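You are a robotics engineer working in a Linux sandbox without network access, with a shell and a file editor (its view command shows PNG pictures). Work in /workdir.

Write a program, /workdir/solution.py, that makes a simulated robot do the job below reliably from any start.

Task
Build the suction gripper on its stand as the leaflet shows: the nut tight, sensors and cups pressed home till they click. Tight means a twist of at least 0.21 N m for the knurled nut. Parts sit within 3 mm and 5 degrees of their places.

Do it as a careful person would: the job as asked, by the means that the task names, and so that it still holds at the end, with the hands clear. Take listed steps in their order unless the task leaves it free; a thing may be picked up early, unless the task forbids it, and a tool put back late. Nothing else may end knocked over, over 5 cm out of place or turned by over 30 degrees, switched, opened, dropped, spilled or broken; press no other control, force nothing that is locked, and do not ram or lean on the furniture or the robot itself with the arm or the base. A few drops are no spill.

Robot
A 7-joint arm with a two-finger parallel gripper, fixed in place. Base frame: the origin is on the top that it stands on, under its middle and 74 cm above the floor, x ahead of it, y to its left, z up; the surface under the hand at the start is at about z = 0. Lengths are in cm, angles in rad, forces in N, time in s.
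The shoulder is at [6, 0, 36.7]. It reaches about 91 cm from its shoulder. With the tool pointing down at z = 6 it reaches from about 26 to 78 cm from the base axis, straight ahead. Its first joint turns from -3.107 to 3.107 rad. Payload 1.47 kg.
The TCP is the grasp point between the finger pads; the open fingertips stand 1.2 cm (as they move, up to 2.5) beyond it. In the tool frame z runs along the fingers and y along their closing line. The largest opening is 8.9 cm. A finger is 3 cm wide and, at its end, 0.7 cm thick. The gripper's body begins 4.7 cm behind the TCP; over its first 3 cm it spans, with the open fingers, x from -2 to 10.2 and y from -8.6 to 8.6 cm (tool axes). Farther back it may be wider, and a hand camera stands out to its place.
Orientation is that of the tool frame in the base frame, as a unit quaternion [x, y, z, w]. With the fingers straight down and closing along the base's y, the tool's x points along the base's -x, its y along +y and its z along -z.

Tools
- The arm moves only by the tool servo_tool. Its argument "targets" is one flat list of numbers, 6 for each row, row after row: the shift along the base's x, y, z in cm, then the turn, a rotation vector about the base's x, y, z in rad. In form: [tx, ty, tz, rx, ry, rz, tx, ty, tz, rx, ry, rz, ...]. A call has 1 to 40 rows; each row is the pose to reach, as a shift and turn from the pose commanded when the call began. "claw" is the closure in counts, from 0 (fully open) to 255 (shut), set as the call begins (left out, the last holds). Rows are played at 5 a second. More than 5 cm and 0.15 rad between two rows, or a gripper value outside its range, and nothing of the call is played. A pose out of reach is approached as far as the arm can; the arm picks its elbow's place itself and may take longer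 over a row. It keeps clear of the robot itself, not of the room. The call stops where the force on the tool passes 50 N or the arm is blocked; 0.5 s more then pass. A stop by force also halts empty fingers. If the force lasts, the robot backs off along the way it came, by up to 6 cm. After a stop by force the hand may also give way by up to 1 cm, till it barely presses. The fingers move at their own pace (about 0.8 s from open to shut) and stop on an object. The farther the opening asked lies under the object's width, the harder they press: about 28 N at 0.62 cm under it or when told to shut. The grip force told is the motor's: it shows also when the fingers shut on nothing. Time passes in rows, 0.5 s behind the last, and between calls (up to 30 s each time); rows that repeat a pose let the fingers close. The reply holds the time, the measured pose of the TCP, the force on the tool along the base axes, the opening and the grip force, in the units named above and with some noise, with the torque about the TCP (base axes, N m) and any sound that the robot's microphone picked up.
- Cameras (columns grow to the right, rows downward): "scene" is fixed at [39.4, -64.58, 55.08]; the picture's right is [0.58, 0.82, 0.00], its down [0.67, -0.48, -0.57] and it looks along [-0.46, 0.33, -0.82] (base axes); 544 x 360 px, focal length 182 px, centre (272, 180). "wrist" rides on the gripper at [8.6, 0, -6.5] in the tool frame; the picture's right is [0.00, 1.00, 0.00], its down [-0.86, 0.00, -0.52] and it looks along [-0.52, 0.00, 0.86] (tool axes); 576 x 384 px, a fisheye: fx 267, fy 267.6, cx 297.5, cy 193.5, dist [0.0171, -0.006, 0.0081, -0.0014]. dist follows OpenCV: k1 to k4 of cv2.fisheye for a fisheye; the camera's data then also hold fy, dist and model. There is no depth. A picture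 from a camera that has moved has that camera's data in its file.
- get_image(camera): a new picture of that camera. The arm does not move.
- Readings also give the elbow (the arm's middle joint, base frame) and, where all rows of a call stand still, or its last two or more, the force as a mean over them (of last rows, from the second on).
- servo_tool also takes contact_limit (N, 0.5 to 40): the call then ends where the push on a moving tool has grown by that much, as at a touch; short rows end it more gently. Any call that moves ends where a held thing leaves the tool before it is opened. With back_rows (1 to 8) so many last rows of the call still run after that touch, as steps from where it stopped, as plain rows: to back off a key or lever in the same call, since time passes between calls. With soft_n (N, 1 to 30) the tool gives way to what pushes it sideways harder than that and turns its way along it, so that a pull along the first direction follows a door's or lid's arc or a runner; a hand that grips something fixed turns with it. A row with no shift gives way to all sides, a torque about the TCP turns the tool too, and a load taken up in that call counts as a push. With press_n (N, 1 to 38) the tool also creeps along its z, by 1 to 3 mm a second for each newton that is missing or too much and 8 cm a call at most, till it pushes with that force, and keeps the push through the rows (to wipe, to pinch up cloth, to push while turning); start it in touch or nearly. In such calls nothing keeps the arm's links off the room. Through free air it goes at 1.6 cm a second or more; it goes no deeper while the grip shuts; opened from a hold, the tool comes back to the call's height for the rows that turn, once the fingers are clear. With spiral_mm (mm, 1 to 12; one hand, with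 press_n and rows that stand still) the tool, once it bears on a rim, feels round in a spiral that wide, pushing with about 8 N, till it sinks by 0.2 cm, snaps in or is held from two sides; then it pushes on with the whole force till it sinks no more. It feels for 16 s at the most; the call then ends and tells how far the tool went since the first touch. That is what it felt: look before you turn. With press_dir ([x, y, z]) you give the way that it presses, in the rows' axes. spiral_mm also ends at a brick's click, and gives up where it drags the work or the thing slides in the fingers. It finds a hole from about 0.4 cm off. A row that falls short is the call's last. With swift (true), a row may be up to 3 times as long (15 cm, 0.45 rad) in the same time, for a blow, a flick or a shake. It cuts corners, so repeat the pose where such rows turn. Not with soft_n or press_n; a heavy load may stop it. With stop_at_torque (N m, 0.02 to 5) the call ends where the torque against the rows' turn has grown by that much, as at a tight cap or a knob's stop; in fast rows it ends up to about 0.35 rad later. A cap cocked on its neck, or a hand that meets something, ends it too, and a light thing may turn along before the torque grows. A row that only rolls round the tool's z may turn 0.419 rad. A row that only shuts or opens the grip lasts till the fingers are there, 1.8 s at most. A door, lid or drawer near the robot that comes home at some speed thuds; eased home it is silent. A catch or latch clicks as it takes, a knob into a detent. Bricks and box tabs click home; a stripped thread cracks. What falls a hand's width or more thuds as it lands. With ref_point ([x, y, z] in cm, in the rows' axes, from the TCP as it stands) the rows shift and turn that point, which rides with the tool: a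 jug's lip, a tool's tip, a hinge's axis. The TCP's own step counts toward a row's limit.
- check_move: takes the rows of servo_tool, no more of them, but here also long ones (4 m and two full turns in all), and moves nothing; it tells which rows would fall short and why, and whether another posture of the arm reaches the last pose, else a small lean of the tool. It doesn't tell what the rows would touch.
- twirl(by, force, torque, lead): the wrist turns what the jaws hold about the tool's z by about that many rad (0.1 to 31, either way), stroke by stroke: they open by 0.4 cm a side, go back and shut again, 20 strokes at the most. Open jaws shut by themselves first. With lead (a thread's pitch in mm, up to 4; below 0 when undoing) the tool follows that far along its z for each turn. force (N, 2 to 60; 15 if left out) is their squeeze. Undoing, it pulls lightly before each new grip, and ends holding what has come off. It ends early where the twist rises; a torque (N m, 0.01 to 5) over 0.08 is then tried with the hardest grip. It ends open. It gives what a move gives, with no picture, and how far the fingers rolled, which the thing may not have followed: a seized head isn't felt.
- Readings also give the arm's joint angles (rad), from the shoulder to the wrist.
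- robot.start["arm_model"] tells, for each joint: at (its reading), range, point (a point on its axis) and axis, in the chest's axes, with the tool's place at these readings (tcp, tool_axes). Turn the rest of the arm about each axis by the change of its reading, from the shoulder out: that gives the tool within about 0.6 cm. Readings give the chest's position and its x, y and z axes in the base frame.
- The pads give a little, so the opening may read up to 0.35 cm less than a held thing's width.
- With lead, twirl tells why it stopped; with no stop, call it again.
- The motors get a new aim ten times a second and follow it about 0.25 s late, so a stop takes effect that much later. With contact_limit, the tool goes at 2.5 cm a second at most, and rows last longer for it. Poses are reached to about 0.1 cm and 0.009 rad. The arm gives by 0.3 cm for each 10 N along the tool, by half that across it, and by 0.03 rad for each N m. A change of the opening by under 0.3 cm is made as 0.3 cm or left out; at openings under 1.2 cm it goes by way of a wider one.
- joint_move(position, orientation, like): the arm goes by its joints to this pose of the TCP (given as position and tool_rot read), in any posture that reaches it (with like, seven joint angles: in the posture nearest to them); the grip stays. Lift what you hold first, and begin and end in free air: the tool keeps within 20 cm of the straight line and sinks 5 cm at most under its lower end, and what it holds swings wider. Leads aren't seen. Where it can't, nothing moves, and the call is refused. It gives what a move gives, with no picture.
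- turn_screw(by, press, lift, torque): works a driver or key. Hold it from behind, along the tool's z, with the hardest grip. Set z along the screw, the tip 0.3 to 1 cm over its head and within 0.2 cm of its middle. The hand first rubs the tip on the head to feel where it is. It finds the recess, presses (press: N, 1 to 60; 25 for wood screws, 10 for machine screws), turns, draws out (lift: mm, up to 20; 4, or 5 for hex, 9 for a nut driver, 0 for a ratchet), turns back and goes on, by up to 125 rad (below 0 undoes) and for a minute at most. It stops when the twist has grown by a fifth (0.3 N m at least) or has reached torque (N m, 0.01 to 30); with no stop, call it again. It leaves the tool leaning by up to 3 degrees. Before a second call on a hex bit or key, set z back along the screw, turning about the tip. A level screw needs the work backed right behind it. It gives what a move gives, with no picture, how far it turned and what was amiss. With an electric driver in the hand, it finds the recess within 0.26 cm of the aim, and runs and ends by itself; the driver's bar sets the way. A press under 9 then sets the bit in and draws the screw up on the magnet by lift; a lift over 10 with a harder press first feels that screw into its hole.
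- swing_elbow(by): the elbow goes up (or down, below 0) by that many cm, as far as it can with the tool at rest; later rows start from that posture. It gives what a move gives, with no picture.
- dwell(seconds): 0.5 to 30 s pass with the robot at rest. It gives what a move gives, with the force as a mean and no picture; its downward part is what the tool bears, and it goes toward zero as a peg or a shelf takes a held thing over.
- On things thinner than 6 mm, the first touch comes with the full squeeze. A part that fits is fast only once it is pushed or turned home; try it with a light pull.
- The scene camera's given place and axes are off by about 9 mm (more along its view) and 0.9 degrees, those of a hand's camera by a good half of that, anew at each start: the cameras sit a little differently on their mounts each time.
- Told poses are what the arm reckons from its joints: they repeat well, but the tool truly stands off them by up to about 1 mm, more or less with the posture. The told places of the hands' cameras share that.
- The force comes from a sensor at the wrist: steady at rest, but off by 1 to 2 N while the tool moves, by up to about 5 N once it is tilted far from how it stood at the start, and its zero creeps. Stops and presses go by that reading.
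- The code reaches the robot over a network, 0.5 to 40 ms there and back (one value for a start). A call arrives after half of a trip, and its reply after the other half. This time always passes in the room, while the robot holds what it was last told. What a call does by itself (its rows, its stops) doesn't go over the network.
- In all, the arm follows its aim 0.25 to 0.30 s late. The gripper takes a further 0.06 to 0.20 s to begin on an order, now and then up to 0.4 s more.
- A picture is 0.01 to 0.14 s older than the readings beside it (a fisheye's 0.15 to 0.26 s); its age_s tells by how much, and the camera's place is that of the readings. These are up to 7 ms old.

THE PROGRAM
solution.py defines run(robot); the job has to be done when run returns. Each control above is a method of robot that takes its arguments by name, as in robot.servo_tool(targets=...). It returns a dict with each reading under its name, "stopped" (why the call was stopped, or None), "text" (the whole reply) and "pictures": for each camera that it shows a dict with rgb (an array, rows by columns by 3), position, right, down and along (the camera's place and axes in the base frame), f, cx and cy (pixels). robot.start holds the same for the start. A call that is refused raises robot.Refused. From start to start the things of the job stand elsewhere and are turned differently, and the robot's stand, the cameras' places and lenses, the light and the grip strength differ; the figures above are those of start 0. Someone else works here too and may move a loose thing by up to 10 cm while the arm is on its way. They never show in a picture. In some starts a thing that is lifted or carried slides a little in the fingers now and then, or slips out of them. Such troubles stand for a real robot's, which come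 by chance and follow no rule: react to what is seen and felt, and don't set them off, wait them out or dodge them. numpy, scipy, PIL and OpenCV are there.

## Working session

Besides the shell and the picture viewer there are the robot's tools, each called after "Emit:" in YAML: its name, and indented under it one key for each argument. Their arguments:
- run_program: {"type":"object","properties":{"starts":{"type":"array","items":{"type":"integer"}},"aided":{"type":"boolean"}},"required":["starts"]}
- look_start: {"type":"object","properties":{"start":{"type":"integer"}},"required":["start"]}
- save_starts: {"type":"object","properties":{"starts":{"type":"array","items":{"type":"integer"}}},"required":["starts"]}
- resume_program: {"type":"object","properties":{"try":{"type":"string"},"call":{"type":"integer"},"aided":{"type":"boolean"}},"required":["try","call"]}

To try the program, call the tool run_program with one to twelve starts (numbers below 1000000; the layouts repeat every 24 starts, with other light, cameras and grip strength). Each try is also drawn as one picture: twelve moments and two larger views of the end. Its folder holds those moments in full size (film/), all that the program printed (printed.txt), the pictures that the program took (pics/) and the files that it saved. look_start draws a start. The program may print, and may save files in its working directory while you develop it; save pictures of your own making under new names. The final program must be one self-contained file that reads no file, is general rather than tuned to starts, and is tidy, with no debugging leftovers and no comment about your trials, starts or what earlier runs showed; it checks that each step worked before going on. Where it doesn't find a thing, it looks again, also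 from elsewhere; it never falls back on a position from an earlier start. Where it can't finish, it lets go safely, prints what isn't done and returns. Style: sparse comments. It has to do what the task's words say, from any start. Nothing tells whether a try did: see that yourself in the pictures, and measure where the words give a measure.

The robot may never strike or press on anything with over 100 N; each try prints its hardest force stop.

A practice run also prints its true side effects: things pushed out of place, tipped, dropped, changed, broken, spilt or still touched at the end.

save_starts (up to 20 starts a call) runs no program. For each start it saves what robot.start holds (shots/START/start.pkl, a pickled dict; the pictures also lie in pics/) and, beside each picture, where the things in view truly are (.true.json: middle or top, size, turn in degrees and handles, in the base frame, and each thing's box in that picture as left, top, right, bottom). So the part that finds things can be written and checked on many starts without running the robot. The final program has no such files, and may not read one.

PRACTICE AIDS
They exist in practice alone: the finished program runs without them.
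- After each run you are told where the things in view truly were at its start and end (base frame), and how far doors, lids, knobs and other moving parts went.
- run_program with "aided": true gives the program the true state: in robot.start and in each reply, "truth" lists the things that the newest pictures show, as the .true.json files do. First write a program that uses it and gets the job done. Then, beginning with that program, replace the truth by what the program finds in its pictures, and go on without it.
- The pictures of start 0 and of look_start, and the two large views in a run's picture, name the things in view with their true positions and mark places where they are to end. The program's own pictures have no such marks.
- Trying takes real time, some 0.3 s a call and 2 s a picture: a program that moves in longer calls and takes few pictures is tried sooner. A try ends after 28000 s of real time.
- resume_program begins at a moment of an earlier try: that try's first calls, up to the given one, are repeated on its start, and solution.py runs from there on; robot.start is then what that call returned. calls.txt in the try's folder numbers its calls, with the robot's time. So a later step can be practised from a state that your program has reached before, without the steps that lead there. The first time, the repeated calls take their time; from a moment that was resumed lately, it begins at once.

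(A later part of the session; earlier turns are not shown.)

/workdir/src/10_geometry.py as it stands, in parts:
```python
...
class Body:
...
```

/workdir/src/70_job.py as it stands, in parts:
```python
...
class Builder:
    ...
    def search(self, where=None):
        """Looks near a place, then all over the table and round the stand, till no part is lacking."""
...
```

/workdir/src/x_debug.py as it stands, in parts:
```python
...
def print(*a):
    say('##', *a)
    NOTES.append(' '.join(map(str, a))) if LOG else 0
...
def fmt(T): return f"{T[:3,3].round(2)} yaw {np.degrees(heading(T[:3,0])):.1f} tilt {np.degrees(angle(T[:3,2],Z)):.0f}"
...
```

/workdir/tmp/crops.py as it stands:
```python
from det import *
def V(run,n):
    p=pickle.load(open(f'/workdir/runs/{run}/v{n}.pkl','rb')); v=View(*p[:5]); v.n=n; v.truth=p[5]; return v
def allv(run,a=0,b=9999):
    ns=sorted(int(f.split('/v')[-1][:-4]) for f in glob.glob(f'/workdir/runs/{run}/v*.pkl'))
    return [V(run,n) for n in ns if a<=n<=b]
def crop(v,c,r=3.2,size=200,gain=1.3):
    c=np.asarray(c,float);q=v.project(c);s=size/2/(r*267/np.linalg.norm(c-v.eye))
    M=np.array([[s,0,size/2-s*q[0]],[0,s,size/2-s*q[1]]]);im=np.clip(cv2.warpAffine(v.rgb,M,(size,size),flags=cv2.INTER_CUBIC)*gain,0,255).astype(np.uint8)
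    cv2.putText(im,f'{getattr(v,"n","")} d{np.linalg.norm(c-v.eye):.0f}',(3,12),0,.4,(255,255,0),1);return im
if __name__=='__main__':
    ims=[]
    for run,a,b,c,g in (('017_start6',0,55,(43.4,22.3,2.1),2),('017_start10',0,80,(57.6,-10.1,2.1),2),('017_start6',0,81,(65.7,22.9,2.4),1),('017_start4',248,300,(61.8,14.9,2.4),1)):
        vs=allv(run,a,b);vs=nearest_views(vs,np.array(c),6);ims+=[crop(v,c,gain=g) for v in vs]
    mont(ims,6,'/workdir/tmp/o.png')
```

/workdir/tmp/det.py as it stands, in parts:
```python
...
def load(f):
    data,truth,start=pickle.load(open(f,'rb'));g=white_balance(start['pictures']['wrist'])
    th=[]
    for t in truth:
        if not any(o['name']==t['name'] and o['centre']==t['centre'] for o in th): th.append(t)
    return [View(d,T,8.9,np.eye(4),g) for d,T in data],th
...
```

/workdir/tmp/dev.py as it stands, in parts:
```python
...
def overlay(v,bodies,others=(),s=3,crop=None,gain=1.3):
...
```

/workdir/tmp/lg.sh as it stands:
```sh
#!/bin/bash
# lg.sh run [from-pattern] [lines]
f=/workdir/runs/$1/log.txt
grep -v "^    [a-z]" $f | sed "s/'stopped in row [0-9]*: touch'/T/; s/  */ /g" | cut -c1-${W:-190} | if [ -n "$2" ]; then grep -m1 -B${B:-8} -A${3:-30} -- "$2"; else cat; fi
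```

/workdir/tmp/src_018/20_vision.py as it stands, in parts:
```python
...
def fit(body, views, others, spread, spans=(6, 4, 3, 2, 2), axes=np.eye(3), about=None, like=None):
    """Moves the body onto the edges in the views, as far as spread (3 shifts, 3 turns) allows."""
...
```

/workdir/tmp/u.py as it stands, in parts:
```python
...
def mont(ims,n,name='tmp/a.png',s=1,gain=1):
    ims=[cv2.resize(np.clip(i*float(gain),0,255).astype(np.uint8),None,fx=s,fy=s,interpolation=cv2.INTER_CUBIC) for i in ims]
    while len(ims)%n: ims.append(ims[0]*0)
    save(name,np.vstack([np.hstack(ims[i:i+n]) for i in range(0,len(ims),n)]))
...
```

View /workdir/tmp/o.png

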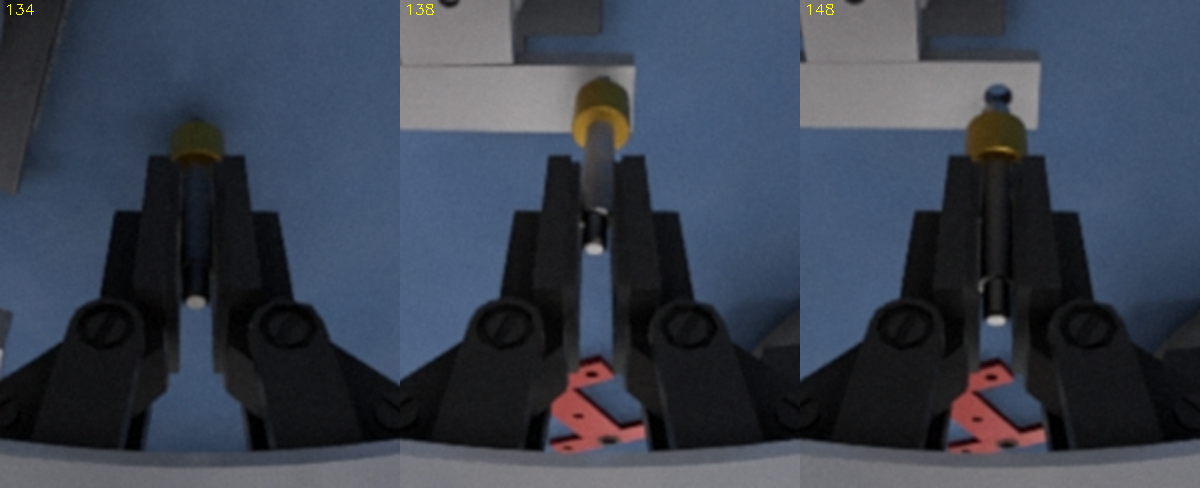

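```bash
cd /workdir; python3 - <<'E'
import glob,re
for f in sorted(glob.glob('runs/01[5-9]*/log.txt')):
    kind=None
    for l in open(f):
        if l.startswith(' take'): kind=l.split()[1]
        if 'slipped' in l: print(f[5:-8],l.strip())
        if 'hold@' in l:
            m=re.search(r'err \[(.*?)\] T(\d+)',l)
            if not m: continue
            e=[float(x) for x in m.group(1).split()]
            if max(map(abs,e))>0.28 or 'SLID' in l: print(f[5:-8],kind,re.sub(r'\s+',' ',l.strip())[:170])
E
```

```text
016_start0 sensor hold@440 w 1.37 firm [-0. -0. -0.] [-0. -0. 0.] 0.00 0 slid [-0. -0. -0.] [-0. -0. 0.] 0.00 0 err [-0. -0.4 -0.5] T29
016_start0 sensor hold@457 w 1.37 firm [ 0. -0. 0.] [ 0. 0. -0.] 0.00 0 slid [ 0. -0. 0.] [ 0. 0. -0.] 0.00 0 err [-0. -0.4 -0.5] T32
016_start0 sensor hold@476 w 1.37 firm [ 0.02 -0.03 0.01] [-0. -0. 0.] 0.11 19 slid [0.06 0.04 0.06] [0. 0.6 0. ] 0.33 15 err [ 0.1 -0.4 -0.5] T34
016_start1 sensor hold@565 w 1.44 firm [0. 0. 0.] [ 0. -0. -0.] 0.00 6 slid [-0.1 -0.01 -0.22] [-0. 0.7 -0. ] 0.00 0 err [-0.8 -0.2 1.2] T15
016_start1 sensor hold@599 w 1.36 firm [0. 0. 0.] [ 0. -0. -0.] 0.00 6 slid [-0.04 -0.04 -0.21] [-0. 1.4 -0. ] 0.00 0 err [-1.2 0.1 -0. ] T27
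016_start1 sensor hold@623 w 1.36 firm [0. 0. 0.] [0. 0. 0.] 0.00 6 slid [-0.06 -0.05 -0.22] [-0. 1.3 0. ] 0.00 0 err [-1. 0.1 -0.3] T13
016_start1 sensor hold@647 w 1.36 firm [-0. -0.01 -0. ] [-0. -0. 0.] 0.06 23 slid [-0.69 -0.09 0.3 ] [ 0. -11.2 -0. ] 0.29 26 err [-1. -0. -0.4] T25
017_start1 stem hold@175 w 0.81 firm [-0.02 0.07 -0. ] [-0. -0. -0.] 0.71 20 slid [-0.24 0.09 0.18] [-0. -2.7 -0. ] 0.89 21 err [ 0.3 -0. -0. ] T0
017_start1 stem hold@197 w 0.81 firm [ 0. -0.03 0. ] [-0. 0. -0.] 0.39 6 slid [-0.11 0.06 -0.11] [-0. -2.1 -0. ] 0.82 8 err [ 0.3 0.1 -0.1] T0
017_start1 sensor hold@302 w 1.36 firm [-0. 0.02 -0. ] [ 0. -0. -0.] 0.08 30 slid [ 0.18 -0.02 -0.29] [ 0. 4.4 -0. ] 0.30 32 err [ 0.2 -0. -0.6] T11
017_start1 sensor hold@321 w 1.36 firm [-0.02 0.05 -0.01] [-0. 0. -0.] 0.23 29 slid [-0.09 -0.13 -0. ] [ 0. -5.2 0. ] 0.21 29 err [ 0.1 -0.1 -0.3] T13
017_start1 sensor hold@344 w 1.36 firm [-0. -0. -0.] [-0. -0. -0.] 0.23 28 slid [-0.65 -0. 0.01] [ 0.1 -11.4 -0. ] 0.58 31 err [ 0.1 -0.1 -0.3] T13
017_start4 stem hold@148 w 0.79 firm [ 0.01 -0.06 0. ] [ 0. 0. -0.] 0.22 21 slid [ 0.01 -0.06 0.48] [ 0. -1.4 0. ] 0.96 23 err [0.1 0.1 0.5] T0
017_start4 ## the guide slipped out; trying again
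017_start4 ## the nut slipped out; trying again
017_start9 cup hold@79 w 2.12 firm [-0.08 -0.11 -0.02] [-0. 0. 0.] 0.17 50 slid [-0.05 0.03 -0.21] [ 0. -0.8 0. ] 0.82 48 err [ 0.1 -0.1 -0.3] T9
018_start4 ## the cup slipped out; trying again
018_start4 carrier hold@65 w 3.6 firm [ 0. -0.01 0. ] [-0. -0. -0.2] 0.10 104 slid [ 0.05 -0.14 0.3 ] [-0.1 0.1 -0.2] 0.83 104 err [ 0.1 -0. 0.3] T0 Y-180.0 SLID
018_start4 stem hold@84 w 0.79 firm [-0.01 -0.02 -0.01] [ 0. -0. -0.] 0.36 25 slid [-0.26 -0.04 0.21] [ 0.1 -1.8 0. ] 0.74 25 err [ 0.1 0.1 -0. ] T0 SLID
018_start4 guide hold@190 w 2.4 firm [-0.1 -0.09 -0.01] [-0. -0. 1.1] 0.11 141 slid [-0.01 -0.13 0.55] [0.6 1.8 1.1] 0.57 131 err [-0. -0. 0.6] T3 Y-103.0 SLID
018_start4 ## the guide slipped out; trying again
018_start4 ## the guide slipped out; trying again
018_start4 ## the stem slipped out; trying again
018_start4 ## the stem slipped out; trying again
018_start4 guide hold@750 w 2.4 firm [0.07 0.01 0.04] [ 0.1 -0. -0.4] 0.20 191 slid [0.18 0.03 0.33] [ 0.5 -3.1 -0. ] 0.75 194 err [-0. 0. 0.5] T177 Y110.0 SLID
018_start4 guide hold@769 w 3.6 firm [0.01 0.01 0. ] [-0. -0. 1.] 0.08 124 slid [ 0.17 -0.01 0.42] [ 0. -0.5 0.3] 0.67 128 err [-0. 0.1 0.6] T179 Y-180.0 SLID
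018_start4 sensor hold@873 w 1.36 firm [ 0. -0. 0.] [-0. -0. 0.] 0.11 32 slid [-0.2 -0. -0.52] [ 0. -0.9 0. ] 0.72 32 err [ 0.3 0.1 -0.5] T1 SLID
018_start4 ## the sensor slipped out; trying again
018_start4 sensor hold@995 w 1.4 firm [ 0. -0. 0.] [-0. -0. -0.] 0.07 34 slid [-0.11 0.02 -0.51] [ 0. -0.4 -0. ] 0.71 34 err [ 0.2 0. -0.5] T1 SLID
018_start4 sensor hold@1037 w 1.4 firm [0. 0. 0.] [ 0. -0. 0.] 0.04 32 slid [-0.12 -0.01 -0.43] [-0. 0.4 0. ] 0.81 32 err [ 0.2 0. -0.5] T0 SLID
018_start4 sensor hold@1079 w 1.4 firm [ 0. -0. 0.] [-0. -0. -0.] 0.06 34 slid [-0.17 0.01 -0.55] [ 0. -0.5 0. ] 0.84 34 err [ 0.3 0.1 -0.5] T1 SLID
018_start4 sensor hold@1122 w 1.36 firm [-0. -0.01 0. ] [-0. -0. -0.] 0.09 33 slid [-0.12 0.01 -0.29] [-0. -0.1 -0. ] 0.75 33 err [ 0.2 0.1 -0.3] T1 SLID
018_start4 sensor hold@1161 w 1.36 firm [-0. 0. -0.] [ 0. -0. -0.] 0.12 33 slid [-0.18 -0. -0.5 ] [-0. 0.1 -0. ] 0.84 33 err [ 0.3 0. -0.5] T1 SLID
018_start4 sensor hold@1208 w 1.36 firm [ 0. -0. 0.] [-0. -0. -0.] 0.05 34 slid [-0.23 0. -0.51] [0. 0.1 0. ] 0.81 34 err [ 0.4 0.1 -0.6] T1 SLID
018_start4 sensor hold@1246 w 1.36 firm [ 0. -0. 0.] [-0. -0. -0.] 0.06 32 slid [-0.2 0.01 -0.5 ] [ 0. -1.2 -0. ] 0.84 32 err [ 0.2 0. -0.5] T0 SLID
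018_start4 sensor hold@1288 w 1.36 firm [ 0. -0. 0.] [-0. -0. 0.] 0.05 33 slid [-0.12 -0. -0.48] [-0. -0.5 -0. ] 0.72 33 err [ 0.2 0.1 -0.5] T0 SLID
018_start8 nut hold@81 w 2.71 firm [0.02 0.04 0.03] [0. 0. 0.] 0.65 38 slid [ 0.14 0.06 -0.04] [ 0. 0.2 -0. ] 0.88 38 err [-0.1 -0. -0. ] T0 SLID
018_start8 stem hold@183 w 0.79 firm [0. 0. 0.] [-0. 0. 0.] 0.52 6 slid [-0.03 0. 0.03] [-0. -0.7 0. ] 0.77 7 err [-0.1 0.1 0. ] T0 SLID
018_start8 stem hold@203 w 0.79 firm [-0.03 0. -0.02] [ 0. -0. -0.] 0.64 28 slid [-0.08 0. -0.04] [ 0. -0.8 -0. ] 0.87 28 err [-0. -0.2 0. ] T0 SLID
018_start8 guide hold@225 w 3.6 firm [0.03 0.02 0. ] [ 0. -0. 0.] 0.33 124 slid [ 0.05 0.16 -0.02] [0. 0. 0.2] 0.77 126 err [-0.1 -0. 0. ] T0 Y179.0 SLID
018_start8 sensor hold@298 w 1.39 firm [0. 0.01 0.01] [-0. -0. 0.] 0.19 31 slid [-0.18 0.02 0.13] [ 0. -1.9 0. ] 0.82 31 err [-0.2 -0.1 -0. ] T1 SLID
018_start8 cup hold@416 w 1.97 firm [-0.02 -0. -0.02] [-0. -0. -0.] 0.14 27 slid [-0.13 -0. -0.03] [-0. 0.7 0. ] 0.96 27 err [-0. -0.1 0.1] T103 SLID
019_start12 stem hold@138 w 0.79 firm [-0.05 0.01 -0.03] [-0. -0.3 -0. ] 0.11 21 slid [-0.04 0.02 0.73] [-0. -0.2 -0. ] 0.46 21 err [0.2 0.3 1.5] T7
019_start12 stem hold@148 w 0.79 firm [ 0.14 -0. 0.09] [0. 0.8 0. ] 0.13 21 slid [-0.12 -0. 0.71] [ 0. -0.8 -0. ] 0.60 21 err [ 0.1 0.2 -0.4] T10 SLID
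019_start12 cup hold@704 w 2.09 firm [ 0. -0. 0.] [-0. -0. -0.] 0.01 41 slid [-0.03 0.02 -0.55] [ 0. 0. -0.] 0.69 41 err [ 0.1 -0.1 -0.5] T9 SLID
019_start12 cup hold@937 w 0.84 firm [ 0.04 -0. 0.08] [0. 0. 0.] 0.08 41 slid [-0.02 0. 0.22] [-0. -0. 0.] 0.12 41 err [ 0.1 0.4 -5. ] T9
019_start15 guide hold@258 w 2.42 firm [0.03 0.05 0.07] [-0. -0.2 0. ] 0.88 99 slid [0.02 0.04 0.08] [-0. -0.2 0.1] 0.88 99 err [ 0.3 0.2 -0. ] T89 Y-52.0
019_start15 ## the guide slipped out; trying again
019_start15 ## the guide slipped out; trying again
019_start15 ## the nut slipped out; trying again
019_start15 cup hold@683 w 1.72 firm [-0.01 -0. -0.02] [-0. 0.1 -0. ] 0.03 41 slid [ 0.02 -0. -0.21] [-0. 0. 0.] 0.07 41 err [-0.2 0. -3.2] T0
019_start15 cup hold@708 w 2.03 firm [ 0. -0. 0.] [-0. -0. -0.] 0.01 41 slid [ 0. -0. -0.5] [0. 0.1 0. ] 0.12 41 err [-0.2 0. -3.3] T3
019_start16 ## the cup slipped out; trying again
019_start16 ## the nut slipped out; trying again
019_start17 ## the carrier slipped out; trying again
019_start17 ## the guide slipped out; trying again
019_start17 cup hold@453 w 2.52 firm [0.02 0. 0.04] [-0. 0.1 -0. ] 0.14 50 slid [-0.05 -0. 0.13] [ 0. -0.1 -0. ] 0.11 50 err [ 0.1 -0.2 -1.2] T15
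019_start20 carrier hold@62 w 3.6 firm [-0.04 0.05 0.02] [-0. -0.1 0.2] 0.82 103 slid [-0.05 0.06 0.02] [-0. -0.2 0.2] 0.82 103 err [-0.3 -0. -0.1] T0 Y180.0
019_start20 stem hold@125 w 0.81 firm [ 0. -0. 0.] [ 0. -0. 0.] 0.00 0 slid [-0.14 0. 0.17] [ 0. 0. -0.] 0.96 6 err [-0.2 -0. -0. ] T0 SLID
019_start21 stem hold@136 w 0.81 firm [-0. -0.02 0.04] [ 0. -0.3 -0. ] 0.90 21 slid [-0.09 -0.02 0.18] [ 0. -0.5 -0. ] 0.75 21 err [-0.1 -0.3 -0.1] T0
019_start21 nut hold@231 w 2.76 firm [-0.05 0.06 -0.02] [ 0. 0.1 -0. ] 0.86 40 slid [-0.14 0.06 0.06] [-0. -0.2 -0. ] 0.85 40 err [-0.3 -0. -0. ] T0
019_start21 cup hold@363 w 2.52 firm [-0.02 -0.02 -0.01] [ 0. -0. -0.] 0.48 45 slid [-0.1 -0.01 0.06] [ 0. -0.3 -0. ] 0.48 45 err [-0.1 -0.3 -0.1] T2
019_start21 cup hold@389 w 2.13 firm [-0.03 0.02 -0.01] [-0. -0.2 -0. ] 0.97 44 slid [-0.11 0.02 0.07] [-0. -0. 0.] 0.97 44 err [-0.3 -0. -0.1] T0
019_start21 cup hold@408 w 2.52 firm [ 0.01 0.01 -0.02] [-0. 0. -0.] 0.66 43 slid [ 0.08 -0. -0.09] [ 0. 0.1 -0. ] 0.68 43 err [-0.1 -0.3 0. ] T0
019_start23 sensor hold@252 w 1.39 firm [-0.03 -0.02 -0.01] [-0. -0.1 -0. ] 0.63 33 slid [ 0.01 -0. -0.26] [-0. 0.1 0. ] 0.23 33 err [ 0.3 0.1 -0.1] T1
019_start23 sensor hold@298 w 1.39 firm [-0.02 0. 0. ] [-0. -0.1 0. ] 0.72 34 slid [ 0.04 0. -0.1 ] [-0. -0.4 0. ] 0.62 34 err [0.3 0. 0. ] T0
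```

```bash
cd /workdir; W=175 tmp/lg.sh 019_start16 | grep -v "learn@\|width\|\[T\]$\|base moved\|confirm \|sink short" | head -130
```

```text
world@31 stand [38.13 21.69 -0.01] yaw 0.1 tilt 0 mount [-0.38 -0.08 0.03] extent [-58. 61. -41. 37.] leaflet 0.91 lacking []
 take cup [42.83 31.59 -0.02] yaw 0.0 tilt 0 by [42.83 31.59 2.72] yaw 25.6 tilt 180 open 4.1 cost 0.04 legs 2 [51.16 -5.3 2.74] yaw -6.7 tilt 180
 seen@35 [42.81 31.59 -0.02] yaw 0.0 tilt 0 score 0.92 104 err [ 0.1 0.2 -0. ] T0
 hold@44 w 2.11 firm [-0.02 -0. -0.03] [0. 0. 0.] 0.97 43 slid [ 0.05 -0. -0.08] [0. 0.1 0. ] 0.94 43 err [ 0.2 0. -0. ] T1 
 |45 66.7 [51.18, -5.29, 3.86] F [0.0, -0.2, -0.2] w 0.0 ['stopped in row 3: the held thing left the tool; the commanded pose is now the measured one']
## the cup slipped out; trying again
world@56 stand [38.13 21.69 -0.01] yaw 0.1 tilt 0 mount [-0.38 -0.08 0.03] extent [-58. 61. -41. 37.] leaflet 0.91 lacking []
 take nut [41.02 14.04 -0.02] yaw 0.0 tilt 0 by [41.02 14.04 2.76] yaw 81.8 tilt 180 open 4.2 cost 0.19 legs 2 [54.16 -6.29 2.78] yaw -7.4 tilt 180
 seen@60 [40.95 14.11 -0.03] yaw 0.0 tilt 0 score 0.80 64 err [ 0.2 0.2 -0.1] T0
 |66 97.3 [48.72, 5.45, 10.24] F [0.8, -5.3, 0.1] w 0.0 ['stopped: the held thing left the tool; the commanded pose is now the measured one']
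## the nut slipped out; trying again
world@77 stand [38.13 21.69 -0.01] yaw 0.1 tilt 0 mount [-0.38 -0.08 0.03] extent [-58. 61. -41. 37.] leaflet 0.91 lacking []
 take nut [49.23 9.77 1.29] yaw 100.1 tilt 90 by [48.89 11.68 3. ] yaw 100.1 tilt 151 open 4.2 cost 5.94 legs 2 [52.88 -6.13 2.96] yaw -7.4 tilt 136
 seen@81 [49.2 9.79 1.29] yaw 100.2 tilt 90 score 0.64 58 err [ 0.1 0.2 -0. ] T90
 refused [ 0.42 0.32 0.04 2.21 -0.66 0.88 -0.8 ] [-0.13 0.41 0. 2.72 0. -0.76 -0. ]
 hold@100 w 2.79 firm [ 0.02 -0.02 0.06] [0. 0.1 0. ] 0.42 30 slid [ 0.4 -0.01 -0.25] [ 0. -0. -0.] 0.39 30 err [ 0.1 -0. 0.1] T17 
 put down short -0.06
 put@106 [53.76 -6.15 0. ] yaw -7.1 tilt 0 score 1.00 54 err [ 0.2 0.1 -0. ] T0
 take stem [49.88 16.49 0.93] yaw 75.7 tilt 95 by [48.56 11.32 2.82] yaw 75.7 tilt 128 open 2.3 cost 5.65 legs 2 [60.69 -9.98 5.14] yaw 77.2 tilt 136
 doubt@110 0.37 92
## the stem is not where it was; trying again
world@170 stand [38.13 21.69 -0.01] yaw 0.1 tilt 0 mount [-0.38 -0.08 0.03] extent [-58. 60. -41. 37.] leaflet 0.90 lacking ['stem']
 take carrier [19.8 24.94 -0.05] yaw 7.1 tilt 0 by [19.8 24.94 2.5 ] yaw 7.1 tilt 180 open 5.1 cost 0.64 legs 4 False
 seen@174 [19.85 24.94 -0.06] yaw 7.1 tilt 0 score 0.73 152 err [ 0.1 0.2 -0.1] T0 Y7.0
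 hold@186 w 3.6 firm [-0.04 -0.08 -0.03] [ 0.1 0.1 -0.5] 0.90 105 slid [-0.04 -0.08 -0.03] [ 0.1 0. -0.5] 0.90 106 err [ 0.1 0.2 -0.1] T0 Y0.0 
 |192 284.4 [38.2, 21.48, 10.75] F [0.2, 0.3, -2.2] w 3.6 ['the tool went since the first touch: [0.01, -0.12, -0.99]', 'stopped in row 3: it sank and bears again, or is held 
 |196 292.4 [38.13, 21.52, 8.71] F [0.2, 0.3, -2.0] w 3.6 ['the tool went since the first touch: [-0.08, 0.01, -2.03]', 'stopped in row 3: it sank and bears again, or is held 
 mounted@200 [38.13 21.67 6.16] yaw -0.2 tilt 0 score 0.89 130 err [ 0.1 0.2 -0. ] T0 Y0.0
 take stem [35.01 8.03 -0.06] yaw 0.0 tilt 0 by [35.01 8.03 5.71] yaw 15.5 tilt 180 open 2.3 cost 0.00 legs 2 False
 seen@205 [35.05 7.99 -0.06] yaw 0.0 tilt 0 score 0.77 84 err [ 0.2 0.1 -0.1] T0
 hold@213 w 0.81 firm [ 0. -0. -0.] [0. 0.1 0. ] 0.90 24 slid [ 0.1 -0.01 -0.14] [0. 0.4 0. ] 0.76 24 err [ 0.1 0.2 -0.1] T0 
 mounted@219 [32.67 17.51 6.23] yaw -0.3 tilt 0 score 0.81 71 err [ 0.1 0.2 -0.1] T0
 take stem [53.79 31.76 -0.03] yaw 0.0 tilt 0 by [53.79 31.76 5.75] yaw 33.6 tilt 180 open 2.3 cost 0.00 legs 2 False
 seen@223 [53.78 31.76 -0.03] yaw 0.0 tilt 0 score 0.73 84 err [ 0.1 0.3 -0.1] T0
 hold@231 w 0.81 firm [-0.06 -0.04 -0.02] [ 0. -0.3 0. ] 0.92 23 slid [ 0.06 -0.04 -0.19] [0. 0.3 0. ] 0.82 23 err [ 0.1 0.2 -0.1] T1 
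 mounted@237 [32.68 25.98 6.22] yaw 0.1 tilt 0 score 0.82 70 err [ 0.1 0.2 -0.1] T0
 take stem [75.08 35.33 -0.03] yaw 0.0 tilt 0 by [74.72 35.15 5.69] yaw 27.1 tilt 163 open 2.3 cost 0.51 legs 2 [ 58.78 -13.18 5.71] yaw -14.0 tilt 163
 seen@241 [75.01 35.24 -0.03] yaw 0.0 tilt 0 score 0.77 80 err [ 0.1 0.1 -0.1] T0
 hold@249 w 0.81 firm [-0.07 -0.01 -0.07] [ 0. -0.5 -0. ] 0.87 10 slid [ 0.05 -0.01 -0.23] [ 0. -0.3 0. ] 0.76 10 err [0.2 0.1 0. ] T0 
 put down short 0.01
 put@255 [ 59.24 -13.24 -0. ] yaw -41.2 tilt 0 score 0.72 80 err [ 0.1 0.2 -0.1] T0
 take stem [ 59.24 -13.24 -0. ] yaw -41.2 tilt 0 by [ 59.24 -13.24 5.78] yaw -14.0 tilt 180 open 2.3 cost 0.00 legs 2 False
 seen@259 [ 59.25 -13.25 -0. ] yaw -41.2 tilt 0 score 0.75 86 err [ 0.1 0.2 -0.1] T0
 hold@267 w 0.81 firm [ 0.02 -0.01 0.01] [ 0. 0.1 -0. ] 0.88 25 slid [ 0.12 -0.01 -0.14] [ 0. 0.6 -0. ] 0.84 25 err [ 0.1 0.1 -0. ] T1 
 mounted@275 [43.57 17.37 6.23] yaw -0.8 tilt 0 score 0.81 71 err [ 0.1 0.2 -0.1] T0
## no stem was found; trying again
 swing miss [-0.16 -0. 0.16 -0. -0.01 0. 0.01]
 swing miss [-0.31 -0. 0.31 0.01 -0.02 -0.01 0.02]
world@322 stand [38.16 21.69 -0.02] yaw -0.1 tilt 0 mount [-0.38 -0.08 0.03] extent [-58. 60. -41. 37.] leaflet 0.88 lacking ['stem']
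## no stem was found; trying again
 look_at there is no clear way
 swing miss [-0.01 0. -0.03 -0. -0.18 -0. 0.13]
world@369 stand [38.16 21.69 -0.02] yaw -0.1 tilt 0 mount [-0.38 -0.08 0.03] extent [-58. 60. -41. 37.] leaflet 0.90 lacking ['stem']
## no stem was found; trying again
world@417 stand [38.16 21.69 -0.02] yaw -0.1 tilt 0 mount [-0.38 -0.08 0.03] extent [-58. 60. -41. 37.] leaflet 0.90 lacking ['stem']
## no stem was found; trying again
 swing miss [-0.22 -0. 0.22 0. 0.01 -0. -0.01]
 swing miss [ 0.15 0. -0.15 -0. -0.01 0.01 0.01]
world@462 stand [38.16 21.69 -0.02] yaw -0.1 tilt 0 mount [-0.38 -0.08 0.03] extent [-58. 60. -41. 37.] leaflet 0.88 lacking ['stem']
## no stem was found; trying again
world@506 stand [38.16 21.69 -0.02] yaw -0.1 tilt 0 mount [-0.38 -0.08 0.03] extent [-58. 60. -41. 37.] leaflet 0.91 lacking []
 take stem [49.46 14.83 -0.02] yaw 0.0 tilt 0 by [49.46 14.83 5.76] yaw 18.8 tilt 180 open 2.3 cost 0.00 legs 2 False
 doubt@511 0.22 83
## the stem is not where it was; trying again
world@528 stand [38.16 21.69 -0.02] yaw -0.1 tilt 0 mount [-0.38 -0.08 0.03] extent [-58. 60. -41. 37.] leaflet 0.91 lacking []
 take stem [26.76 15.33 0.95] yaw -86.7 tilt 95 by [26.71 16.03 2.94] yaw 93.3 tilt 134 open 3.1 cost 11.21 legs 2 [ 46.78 -12.61 2.95] yaw -17.2 tilt 134
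 doubt@533 0.00 92
## the stem is not where it was; trying again
world@551 stand [38.16 21.69 -0.02] yaw -0.1 tilt 0 mount [-0.38 -0.08 0.03] extent [-58. 60. -41. 37.] leaflet 0.91 lacking []
 take stem [48.68 14.24 2.53] yaw 176.0 tilt 95 by [53.28 13.92 4.59] yaw -4.0 tilt 146 open 2.3 cost 4.22 legs 2 [ 46.74 -14.05 4.41] yaw 17.2 tilt 119
 doubt@555 0.18 86
## the stem is not where it was; trying again
world@572 stand [38.16 21.69 -0.02] yaw -0.1 tilt 0 mount [-0.38 -0.08 0.03] extent [-58. 60. -41. 37.] leaflet 0.91 lacking []
 take stem [25.09 28.11 0.94] yaw 79.3 tilt 95 by [24.1 22.87 2.83] yaw 79.3 tilt 128 open 2.3 cost 4.69 legs 2 [ 51.35 -14.02 5.14] yaw -17.2 tilt 136
 |576 871.9 [24.19, 22.86, 22.33] F [0.9, 1.2, -0.8] w 2.23 ["stopped in row 2: the arm was blocked (arm near the robot's body); the commanded pose is now the measured one"]
## the arm did not get there; trying again
 swing miss [-0.25 0. 0.26 -0. -0. 0. 0. ]
 swing miss [-0.17 -0. 0.17 0. 0.01 -0. -0.01]
world@621 stand [38.16 21.69 -0.02] yaw -0.1 tilt 0 mount [-0.38 -0.08 0.03] extent [-58. 60. -41. 37.] leaflet 0.90 lacking ['stem']
## Giving up: no stem was found.
## Not mounted: stem, guide, nut, sensor, sensor, cup, cup, cup, cup.
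```

```bash
cd /workdir/tmp; export OMP_NUM_THREADS=1 OPENBLAS_NUM_THREADS=1; cat dev.py; python3 - <<'E'
import pickle
for r,n in (('019_start12',235),('019_start16',110)):
    p=pickle.load(open(f'/workdir/runs/{r}/v{n}.pkl','rb'))
    for t in p[5]:
        if 'stem' in t['name']: print(t)
E
ls ../runs/019_start12/v2[345]*.pkl ../runs/019_start16/v11*.pkl
```

```text
import sys,glob,pickle,json,time
sys.path.insert(0,'/workdir/tmp')
from u import mont,save
for _f in sorted(glob.glob('/workdir/src/[1-8]*.py')): exec(compile(open(_f).read(),_f,'exec'))
MOUNT0=from_axes([8.6,0,-6.5],[0,1,0],[-.518,0,.855])
def oldview(f,mount=None,width=8.9):
    c=pickle.load(open(f,'rb'))['pictures']['wrist'];T=from_axes(c['position'],c['right'],c['along'])
    return View(c,T@inv(MOUNT0),width,mount)
def overlay(v,bodies,others=(),s=3,crop=None,gain=1.3):
    im=cv2.resize(np.clip(v.rgb*gain,0,255).astype(np.uint8),None,fx=s,fy=s,interpolation=cv2.INTER_CUBIC)
    for b in bodies:
        m=Match(v,b,list(others))
        if not len(m.P): continue
        m.search(2)
        for q,o,w in zip(v.project(apply(b.T,m.P)),m.offset,m.weight):
            q=(q+.5)*s-.5
            cv2.circle(im,(int(round(q[0])),int(round(q[1]))),1,(0,255,0) if abs(o)<.8 and w>.5 else (255,0,255),-1)
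    if crop is not None:
        c,r=crop;q=(v.project(np.asarray(c,float))+.5)*s
        im=cv2.getRectSubPix(im,(2*r,2*r),(float(q[0]),float(q[1])))
    return im
def dims(items):
    """items: list of (body, views, others); joint LSQ over face offsets and per-body planar poses"""
    sh=items[0][0].shape;ns=len(sh.mid);nm=len(sh.marks);rows=[];rs=[];ws=[];nb=len(items)
    N=ns*6+nm*2+3*nb
    for k,(b,views,others) in enumerate(items):
      for m in matches([b],views,others):
        m.search(3);r=m.misses(b.T);P=m.P.copy();G=[]
        for a in np.eye(3):
            m.P=P+1e-3*a;G.append((m.misses(b.T)-r)/1e-3)
        G=np.array(G).T;d=abs(sh.distances(P));d+=(sh.material[None]!=m.material[:,None])*9
        for n,(p,g) in enumerate(zip(P,G)):
            J=np.zeros(N);mk=[j for j,(x,y,z,rr,_) in enumerate(sh.marks) if abs(np.linalg.norm(p-(x,y,z))-rr)<1e-4 and abs(p[2]-z)<1e-4]
            if mk:
                j=mk[0];J[ns*6+2*j]=g@unit(p-sh.marks[j][:3]);J[ns*6+2*j+1]=g[2]
            else:
                i=d[n].argmin();q=p-sh.mid[i];h=sh.half[i];f=(q[2]/h[2]+1)/2
                if sh.round[i]:
                    e=g@unit(q*[1,1,0])
                    if sh.slope[i]: J[i*6]=e*(1-f);J[i*6+1]=e*f
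                    else: J[i*6]=e
                else:
                    for a in (0,1):
                        if abs(abs(q[a])-h[a])<1e-4:
                            if abs(sh.mid[i][a])<1e-6: J[i*6+2*a]=g[a]*np.sign(q[a])
                            else: J[i*6+2*a+int(q[a]>0)]=g[a]
                J[i*6+4]=g[2]*(1-f)*(sh.mid[i][2]-h[2]>.01);J[i*6+5]=g[2]*f
            gw=b.T[:3,:3]@g;J[N-3*k-3:N-3*k]=gw[0],gw[1],g@np.cross(Z,p)
            rows.append(J);rs.append(r[n]);ws.append(m.weight[n])
    J=np.array(rows);r=np.array(rs);w0=np.array(ws);x=np.zeros(N)
    for sc in (2,2,1,1,.7,.7,.7):
        w=w0/(1+((r+J@x)/sc)**2)**2;H=J.T@(w[:,None]*J)+np.eye(N)*10;x=-np.linalg.solve(H,J.T@(w*r))
    sd=np.sqrt(np.diag(np.linalg.inv(H)))
    f=lambda v,j: f'{v+x[j]:.2f}' + ('' if sd[j]<.03 else '?' if sd[j]<.08 else '??')
    for i in range(ns):
        c,h=sh.mid[i],sh.half[i];j=i*6
        if sh.round[i]: s='r '+(f(h[0]-sh.slope[i]*h[2],j)+' '+f(h[0]+sh.slope[i]*h[2],j+1) if sh.slope[i] else f(h[0],j))
        else: s=' '.join('xy'[a]+' '+(f(h[a],j+2*a) if abs(c[a])<1e-6 else f(c[a]-h[a],j+2*a)+'..'+f(c[a]+h[a],j+2*a+1)) for a in (0,1))
        print('  ',s,'z',f(c[2]-h[2],j+4),f(c[2]+h[2],j+5))
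    for j,mk in enumerate(sh.marks): print('   mark r',f(mk[3],ns*6+2*j),'z',f(mk[2],ns*6+2*j+1),end=';')
    print()
{'name': 'cup stem', 'centre': [-7.5, -46.1, 0.7], 'size': [1.6, 1.6, 6.3], 'yaw': 166.0, 'tilt': 97, 'foot_top_z': [-0.6, 2.0]}
{'name': 'cup stem', 'centre': [22.4, -27.5, 9.5], 'size': [1.6, 1.6, 6.3], 'yaw': -4.0, 'tilt': 0, 'foot_top_z': [6.3, 12.6]}
{'name': 'cup stem', 'centre': [44.3, -68.7, 3.2], 'size': [1.6, 1.6, 6.3], 'yaw': 22.0, 'tilt': 0, 'foot_top_z': [0.0, 6.3]}
{'name': 'cup stem', 'centre': [30.8, -27.5, 9.5], 'size': [1.6, 1.6, 6.3], 'yaw': -148.0, 'tilt': 0, 'foot_top_z': [6.3, 12.6]}
{'name': 'cup stem', 'centre': [34.9, 7.9, 3.2], 'size': [1.6, 1.6, 6.3], 'yaw': 78.0, 'tilt': 0, 'foot_top_z': [0.0, 6.3]}
{'name': 'cup stem', 'centre': [53.7, 31.5, 3.2], 'size': [1.6, 1.6, 6.3], 'yaw': 62.0, 'tilt': 0, 'foot_top_z': [0.0, 6.3]}
{'name': 'cup stem', 'centre': [49.5, 16.2, 0.7], 'size': [1.6, 1.6, 6.3], 'yaw': -174.0, 'tilt': 97, 'foot_top_z': [-0.8, 2.1]}
{'name': 'cup stem', 'centre': [74.9, 35.1, 3.2], 'size': [1.6, 1.6, 6.3], 'yaw': 3.0, 'tilt': 0, 'foot_top_z': [0.0, 6.3]}
../runs/019_start12/v23.pkl
../runs/019_start12/v235.pkl
../runs/019_start12/v238.pkl
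../runs/019_start12/v241.pkl
../runs/019_start12/v245.pkl
../runs/019_start12/v248.pkl
../runs/019_start12/v251.pkl
../runs/019_start12/v257.pkl
../runs/019_start16/v110.pkl
../runs/019_start16/v113.pkl
../runs/019_start16/v116.pkl
```

```bash
cd /workdir/tmp; export OMP_NUM_THREADS=1 OPENBLAS_NUM_THREADS=1; cat > ls1.py <<'E'
from crops import *
ims=[]
for run,ns in (('019_start12',(235,238,241)),('019_start16',(110,113,116))):
    vs=[V(run,n) for n in ns]; st=pickle.load(open(f'/workdir/runs/{run}/v{ns[0]}.pkl','rb'))[6]
    b=[Body(*x) for x in st['loose'] if x[0]=='stem' and x[1][2,2]<.5][0]
    fit(b,vs,[],(0.5,0.5,0.02,0,0,0.1));print(b.score,b.seen,fmt(b.T))
    c=fit(Body('stem',b.T),vs,[],(0.5,0.5,0.3,0.1,0.1,0.1));print(c.score,c.seen,fmt(c.T))
    for v in vs: ims.append(overlay(v,[b],[],5,(b.centre,215),1.4))
mont(ims,3,'o.png')
E
python3 ls1.py
```

```text
0.4046868404241707 272 [ -6.57 -43.04   0.96] yaw 110.2 tilt 95
0.440250915176077 275 [ -6.55 -43.02   0.73] yaw 108.8 tilt 94
0.317737345157191 271 [49.77 16.54  0.93] yaw 80.3 tilt 95
0.3190712874909036 271 [49.74 16.55  1.02] yaw 78.5 tilt 96
```

View /workdir/tmp/o.png

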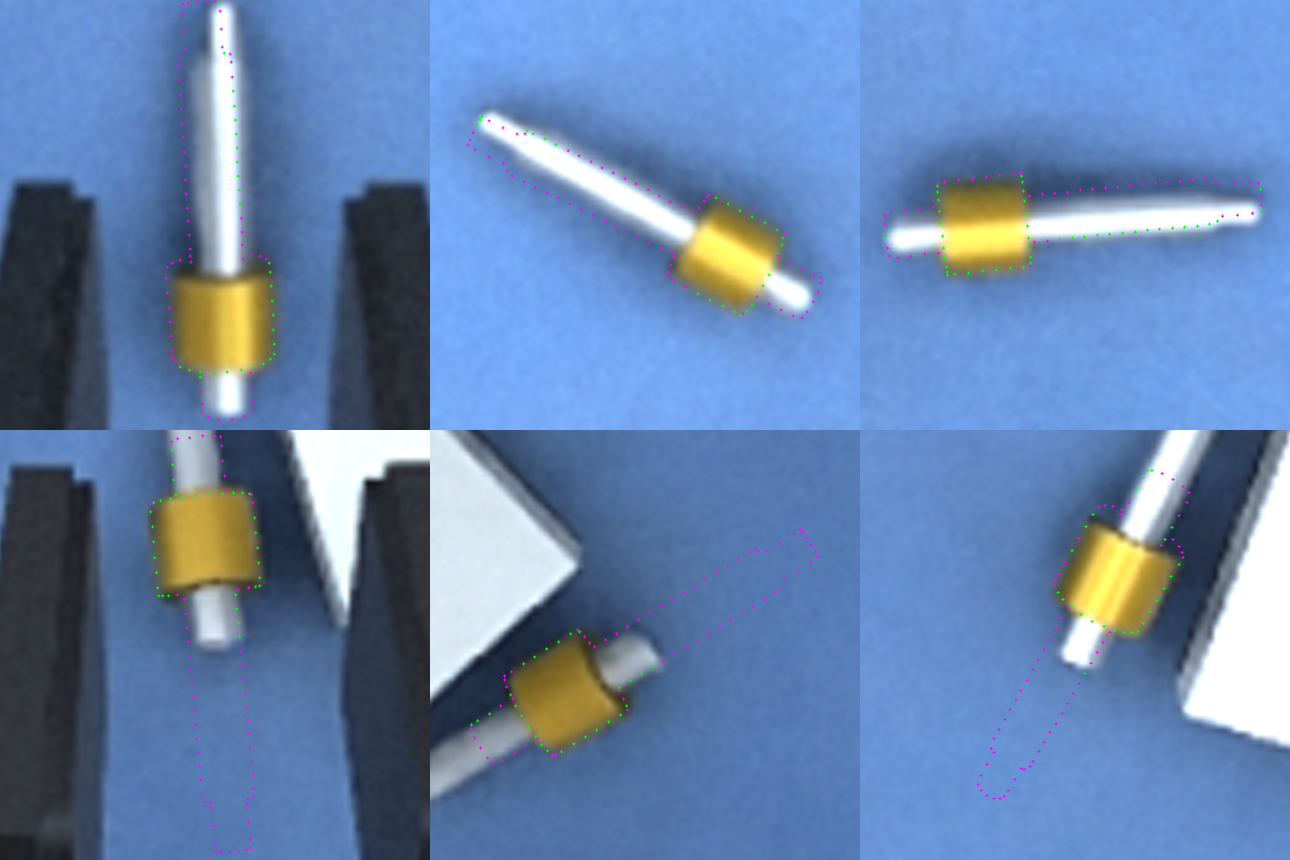

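```bash
cd /workdir; W=190 tmp/lg.sh 019_start21 | grep -v "learn@\|width\|\[T\]$\|base moved\|confirm \|sink short\|seen@\|hold@\|mounted@\|put down\|press\|snap\|first touch\|rolled" | head -70; grep -m1 -A16 "^world" runs/019_start21/log.txt | cut -c1-120; sed -n 706,712p runs/019_start21/calls.txt
```

```text
world@28 stand [32.79 27.79 0.01] yaw 45.0 tilt 0 mount [0.09 0.65 0.47] extent [-58. 60. -41. 37.] leaflet 0.89 lacking []
 take stem [24.42 30.59 0.02] yaw 0.0 tilt 0 by [24.42 30.59 5.8 ] yaw 58.9 tilt 180 open 2.3 cost 0.00 legs 2 [51.17 2.33 5.78] yaw 2.9 tilt 180
 put@47 [51.18 2.28 -0. ] yaw -55.8 tilt 0 score 0.73 86 err [-0.2 -0.1 -0.1] T0
 take sensor [42.93 27.43 0.03] yaw 0.0 tilt 0 by [42.93 27.43 4.63] yaw 36.6 tilt 180 open 2.9 cost 0.00 legs 2 [59.66 7.98 4.6 ] yaw 8.5 tilt 180
 put@66 [59.59 8. -0.01] yaw -28.1 tilt 0 score 0.75 84 err [-0.2 -0.2 -0. ] T0
 take guide [21.21 9.86 0.02] yaw 100.8 tilt 0 by [24.3 16.05 2.63] yaw 10.8 tilt 180 open 3.9 cost 1.23 legs 2 [43.96 -4.81 2.61] yaw -15.5 tilt 180
 put@84 [38.47 -8.98 0.01] yaw 74.4 tilt 0 score 0.87 195 err [-0.2 -0.1 0. ] T0 Y-106.0
 take carrier [44.21 11.87 0.04] yaw -144.8 tilt 0 by [44.21 11.87 2.59] yaw 35.2 tilt 180 open 5.1 cost 0.05 legs 2 False
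 take stem [49.78 23.94 0.03] yaw 0.0 tilt 0 by [49.78 23.94 5.81] yaw 28.7 tilt 180 open 2.3 cost 0.00 legs 2 False
 take stem [51.18 2.28 -0. ] yaw -55.8 tilt 0 by [51.18 2.28 5.77] yaw 2.9 tilt 180 open 2.3 cost 0.00 legs 2 False
 take stem [60.81 21.78 0.03] yaw 0.0 tilt 0 by [60.81 21.78 5.81] yaw 21.7 tilt 180 open 2.3 cost 0.00 legs 2 False
 take stem [58.66 57.01 0.01] yaw 0.0 tilt 0 by [58.39 56.71 5.73] yaw 47.3 tilt 163 open 2.3 cost 0.51 legs 2 [50.77 2.31 5.71] yaw 2.9 tilt 163
 put@180 [51.19 2.22 -0. ] yaw -44.7 tilt 0 score 0.68 80 err [-0.2 -0.1 -0.1] T0
 take stem [51.19 2.22 -0. ] yaw -44.7 tilt 0 by [51.19 2.22 5.78] yaw 2.8 tilt 180 open 2.3 cost 0.00 legs 2 False
 take guide [38.47 -8.98 0.01] yaw 74.4 tilt 0 by [38.47 -8.98 2.56] yaw 74.4 tilt 180 open 5.1 cost 0.24 legs 2 False
 swing miss [-0.17 0. 0.18 -0. 0. -0. -0. ]
 take nut [54.25 59.56 0.01] yaw 0.0 tilt 0 by [54.27 59.58 2.95] yaw 51.0 tilt 163 open 4.2 cost 0.93 legs 2 [51.2 2.33 2.94] yaw 2.9 tilt 163
 put@237 [51.23 2.33 -0. ] yaw -48.1 tilt 0 score 0.78 64 err [-0.2 -0.1 -0. ] T0
 take nut [51.23 2.33 -0. ] yaw -48.1 tilt 0 by [51.23 2.33 2.78] yaw 3.0 tilt 180 open 4.2 cost 0.00 legs 2 False
 tight at 0.26
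 take sensor [59.59 8. -0.01] yaw -28.1 tilt 0 by [59.59 8. 4.59] yaw 8.5 tilt 180 open 2.9 cost 0.00 legs 2 False
 take sensor [44.4 56.3 -0. ] yaw 0.0 tilt 0 by [44.4 56.3 4.59] yaw 55.7 tilt 180 open 2.9 cost 0.00 legs 2 False
 take cup [44.65 43.36 1.6 ] yaw 0.0 tilt 0 by [44.65 43.36 4.33] yaw 48.3 tilt 180 open 4.1 cost 0.45 legs 2 False
 take cup [40.2 48.81 -0.02] yaw 0.0 tilt 0 by [40.2 48.81 2.71] yaw -35.0 tilt 180 open 4.1 cost 0.24 legs 2 False
 take cup [65.47 43.51 0.01] yaw 0.0 tilt 0 by [65.24 43.42 2.87] yaw 21.2 tilt 169 open 4.1 cost 0.45 legs 2 [50.93 2.32 2.86] yaw 2.9 tilt 169
 put@395 [51.21 2.32 -0. ] yaw -18.8 tilt 0 score 0.90 123 err [-0.2 -0.1 -0. ] T0
 take cup [51.21 2.32 -0. ] yaw -18.8 tilt 0 by [51.21 2.32 2.73] yaw 2.9 tilt 180 open 4.1 cost 0.00 legs 2 False
## no cup can be gripped; trying again
world@432 stand [32.79 27.77 0.01] yaw 45.4 tilt 0 mount [0.09 0.65 0.47] extent [-58. 60. -41. 37.] leaflet 0.89 lacking []
## no cup can be gripped; trying again
 swing miss [-0.24 -0. 0.24 0. -0.01 -0. 0. ]
world@486 stand [32.79 27.77 0.01] yaw 45.4 tilt 0 mount [0.09 0.65 0.47] extent [-59. 60. -41. 37.] leaflet 0.91 lacking ['cup']
## no cup was found; trying again
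world@532 stand [32.79 27.77 0.01] yaw 45.4 tilt 0 mount [0.09 0.65 0.47] extent [-58. 60. -41. 37.] leaflet 0.88 lacking ['cup']
## no cup was found; trying again
 |539 1159.6 [16.57, 26.48, 31.19] F [0.7, 0.3, -0.1] w 8.89 ['heard: pop']
world@560 stand [32.79 27.77 0.01] yaw 45.4 tilt 0 mount [0.09 0.65 0.47] extent [-58. 60. -42. 37.] leaflet 0.87 lacking []
## no cup can be gripped; trying again
 refused [ 0.88 -0.08 0.05 2.8 0.22 0.07 -0.25] [ 2. 0.23 0. 2.7 1.93 -0.75 -0.31]
 |611 1289.9 [16.65, 29.31, 17.87] F [0.7, 1.2, 0.9] w 8.89 ["out of reach, approached as far as the arm can: row 1 (row 1: the arm would meet the robot's body; short by 1.0 cm and 0.035 rad
 swing miss [-0.36 -0. 0.33 0.01 -0.1 -0.04 0.03]
 |614 1292.2 [16.21, 28.4, 14.21] F [1.0, 1.0, 1.0] w 8.89 ["out of reach, approached as far as the arm can: row 1 (row 1: the arm would meet the robot's body; short by 0.9 cm and 0.0 rad)"]
world@625 stand [32.79 27.77 0.01] yaw 45.4 tilt 0 mount [0.09 0.65 0.47] extent [-58. 60. -42. 37.] leaflet 0.92 lacking ['cup']
## no cup was found; trying again
world@670 stand [32.79 27.77 0.01] yaw 45.4 tilt 0 mount [0.09 0.65 0.47] extent [-58. 60. -42. 37.] leaflet 0.88 lacking ['cup']
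## no cup was found; trying again
 |704 1517.7 [17.46, 25.81, 18.24] F [1.2, 0.5, 0.6] w 8.89 ["out of reach, approached as far as the arm can: row 2 (row 2: the arm would meet the robot's body; short by 1.2 cm and 0.0 rad)"
 look_at the arm did not get there
 |710 1529.4 [39.8, 15.52, 12.62] F [1.2, -1.5, 1.7] w 8.89 ['stopped: the force on the tool passed its limit at 50 N (the readings are from after the stop); the commanded pose is now the me
 swing miss [ 0.99 -0.33 -0.03 -0.21 0.72 0.98 0.71]
 look_at the arm was stopped on its way
## the arm was stopped on its way; trying again
world@756 stand [32.79 27.77 0.01] yaw 45.4 tilt 0 mount [0.09 0.65 0.47] extent [-58. 60. -42. 36.] leaflet 0.93 lacking ['cup']
## no cup was found; trying again
world@802 stand [32.79 27.77 0.01] yaw 45.4 tilt 0 mount [0.09 0.65 0.47] extent [-58. 60. -41. 37.] leaflet 0.88 lacking ['cup']
## Giving up: no cup was found.
## Not mounted: cup.
world@28 stand [32.79 27.79  0.01] yaw 45.0 tilt 0 mount [0.09 0.65 0.47] extent [-58.  60. -41.  37.] leaflet 0.89 lack
    guide [21.21  9.86  0.02] yaw 100.8 tilt 0 0.76 836 err [-0.1 -0.1  0. ] T0 Y-79.0
    carrier [44.21 11.87  0.04] yaw -144.8 tilt 0 0.75 680 err [-0.1 -0.1  0. ] T0 Y35.0
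    stem [60.81 21.78  0.03] yaw 0.0 tilt 0 0.78 253 err [-0.1 -0.1 -0. ] T0
    stem [49.78 23.94  0.03] yaw 0.0 tilt 0 0.73 294 err [-0.1 -0.2 -0. ] T0
    stem [24.42 30.59  0.02] yaw 0.0 tilt 0 0.64 265 err [-0.1 -0.1 -0. ] T0
    stem [58.66 57.01  0.01] yaw 0.0 tilt 0 0.58 343 err [-0.  -0.1 -0. ] T0
    sensor [42.93 27.43  0.03] yaw 0.0 tilt 0 0.77 340 err [-0.1 -0.1 -0. ] T0
    sensor [44.4 56.3 -0. ] yaw 0.0 tilt 0 0.75 333 err [-0.1 -0.2 -0. ] T0
    cup [40.2  48.81 -0.02] yaw 0.0 tilt 0 0.89 467 err [-0.1 -0.1 -0. ] T0
    cup [65.47 43.51  0.01] yaw 0.0 tilt 0 0.87 425 err [-0.  -0.1  0. ] T0
    cup [44.65 43.36  1.6 ] yaw 0.0 tilt 0 0.84 414 err [-0.1 -0.1 -0. ] T0
    cup [39.54 30.8   0.02] yaw 0.0 tilt 0 0.67 467 err [-0.2 -0.1  0. ] T0
    nut [54.25 59.56  0.01] yaw 0.0 tilt 0 0.69 263 err [-0.  -0.1 -0. ] T0
    holder [49.75 43.35  0.03] yaw 45.0 tilt 0 0.72 377 err [-0.1 -0.2  0. ] T0
 take stem [24.42 30.59  0.02] yaw 0.0 tilt 0 by [24.42 30.59  5.8 ] yaw 58.9 tilt 180 open 2.3 cost 0.00 legs 2 [51.17 
   seen@32 [24.4  30.59  0.02] yaw 0.0 tilt 0 score 0.68 84 err [-0.1 -0.1 -0. ] T0
706 1523.1 s joint_move
707 1524.9 s servo_tool
708 1524.9 s get_image
709 1527.1 s servo_tool
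710 1529.4 s joint_move
711 1530.7 s servo_tool
712 1531.5 s servo_tool
```

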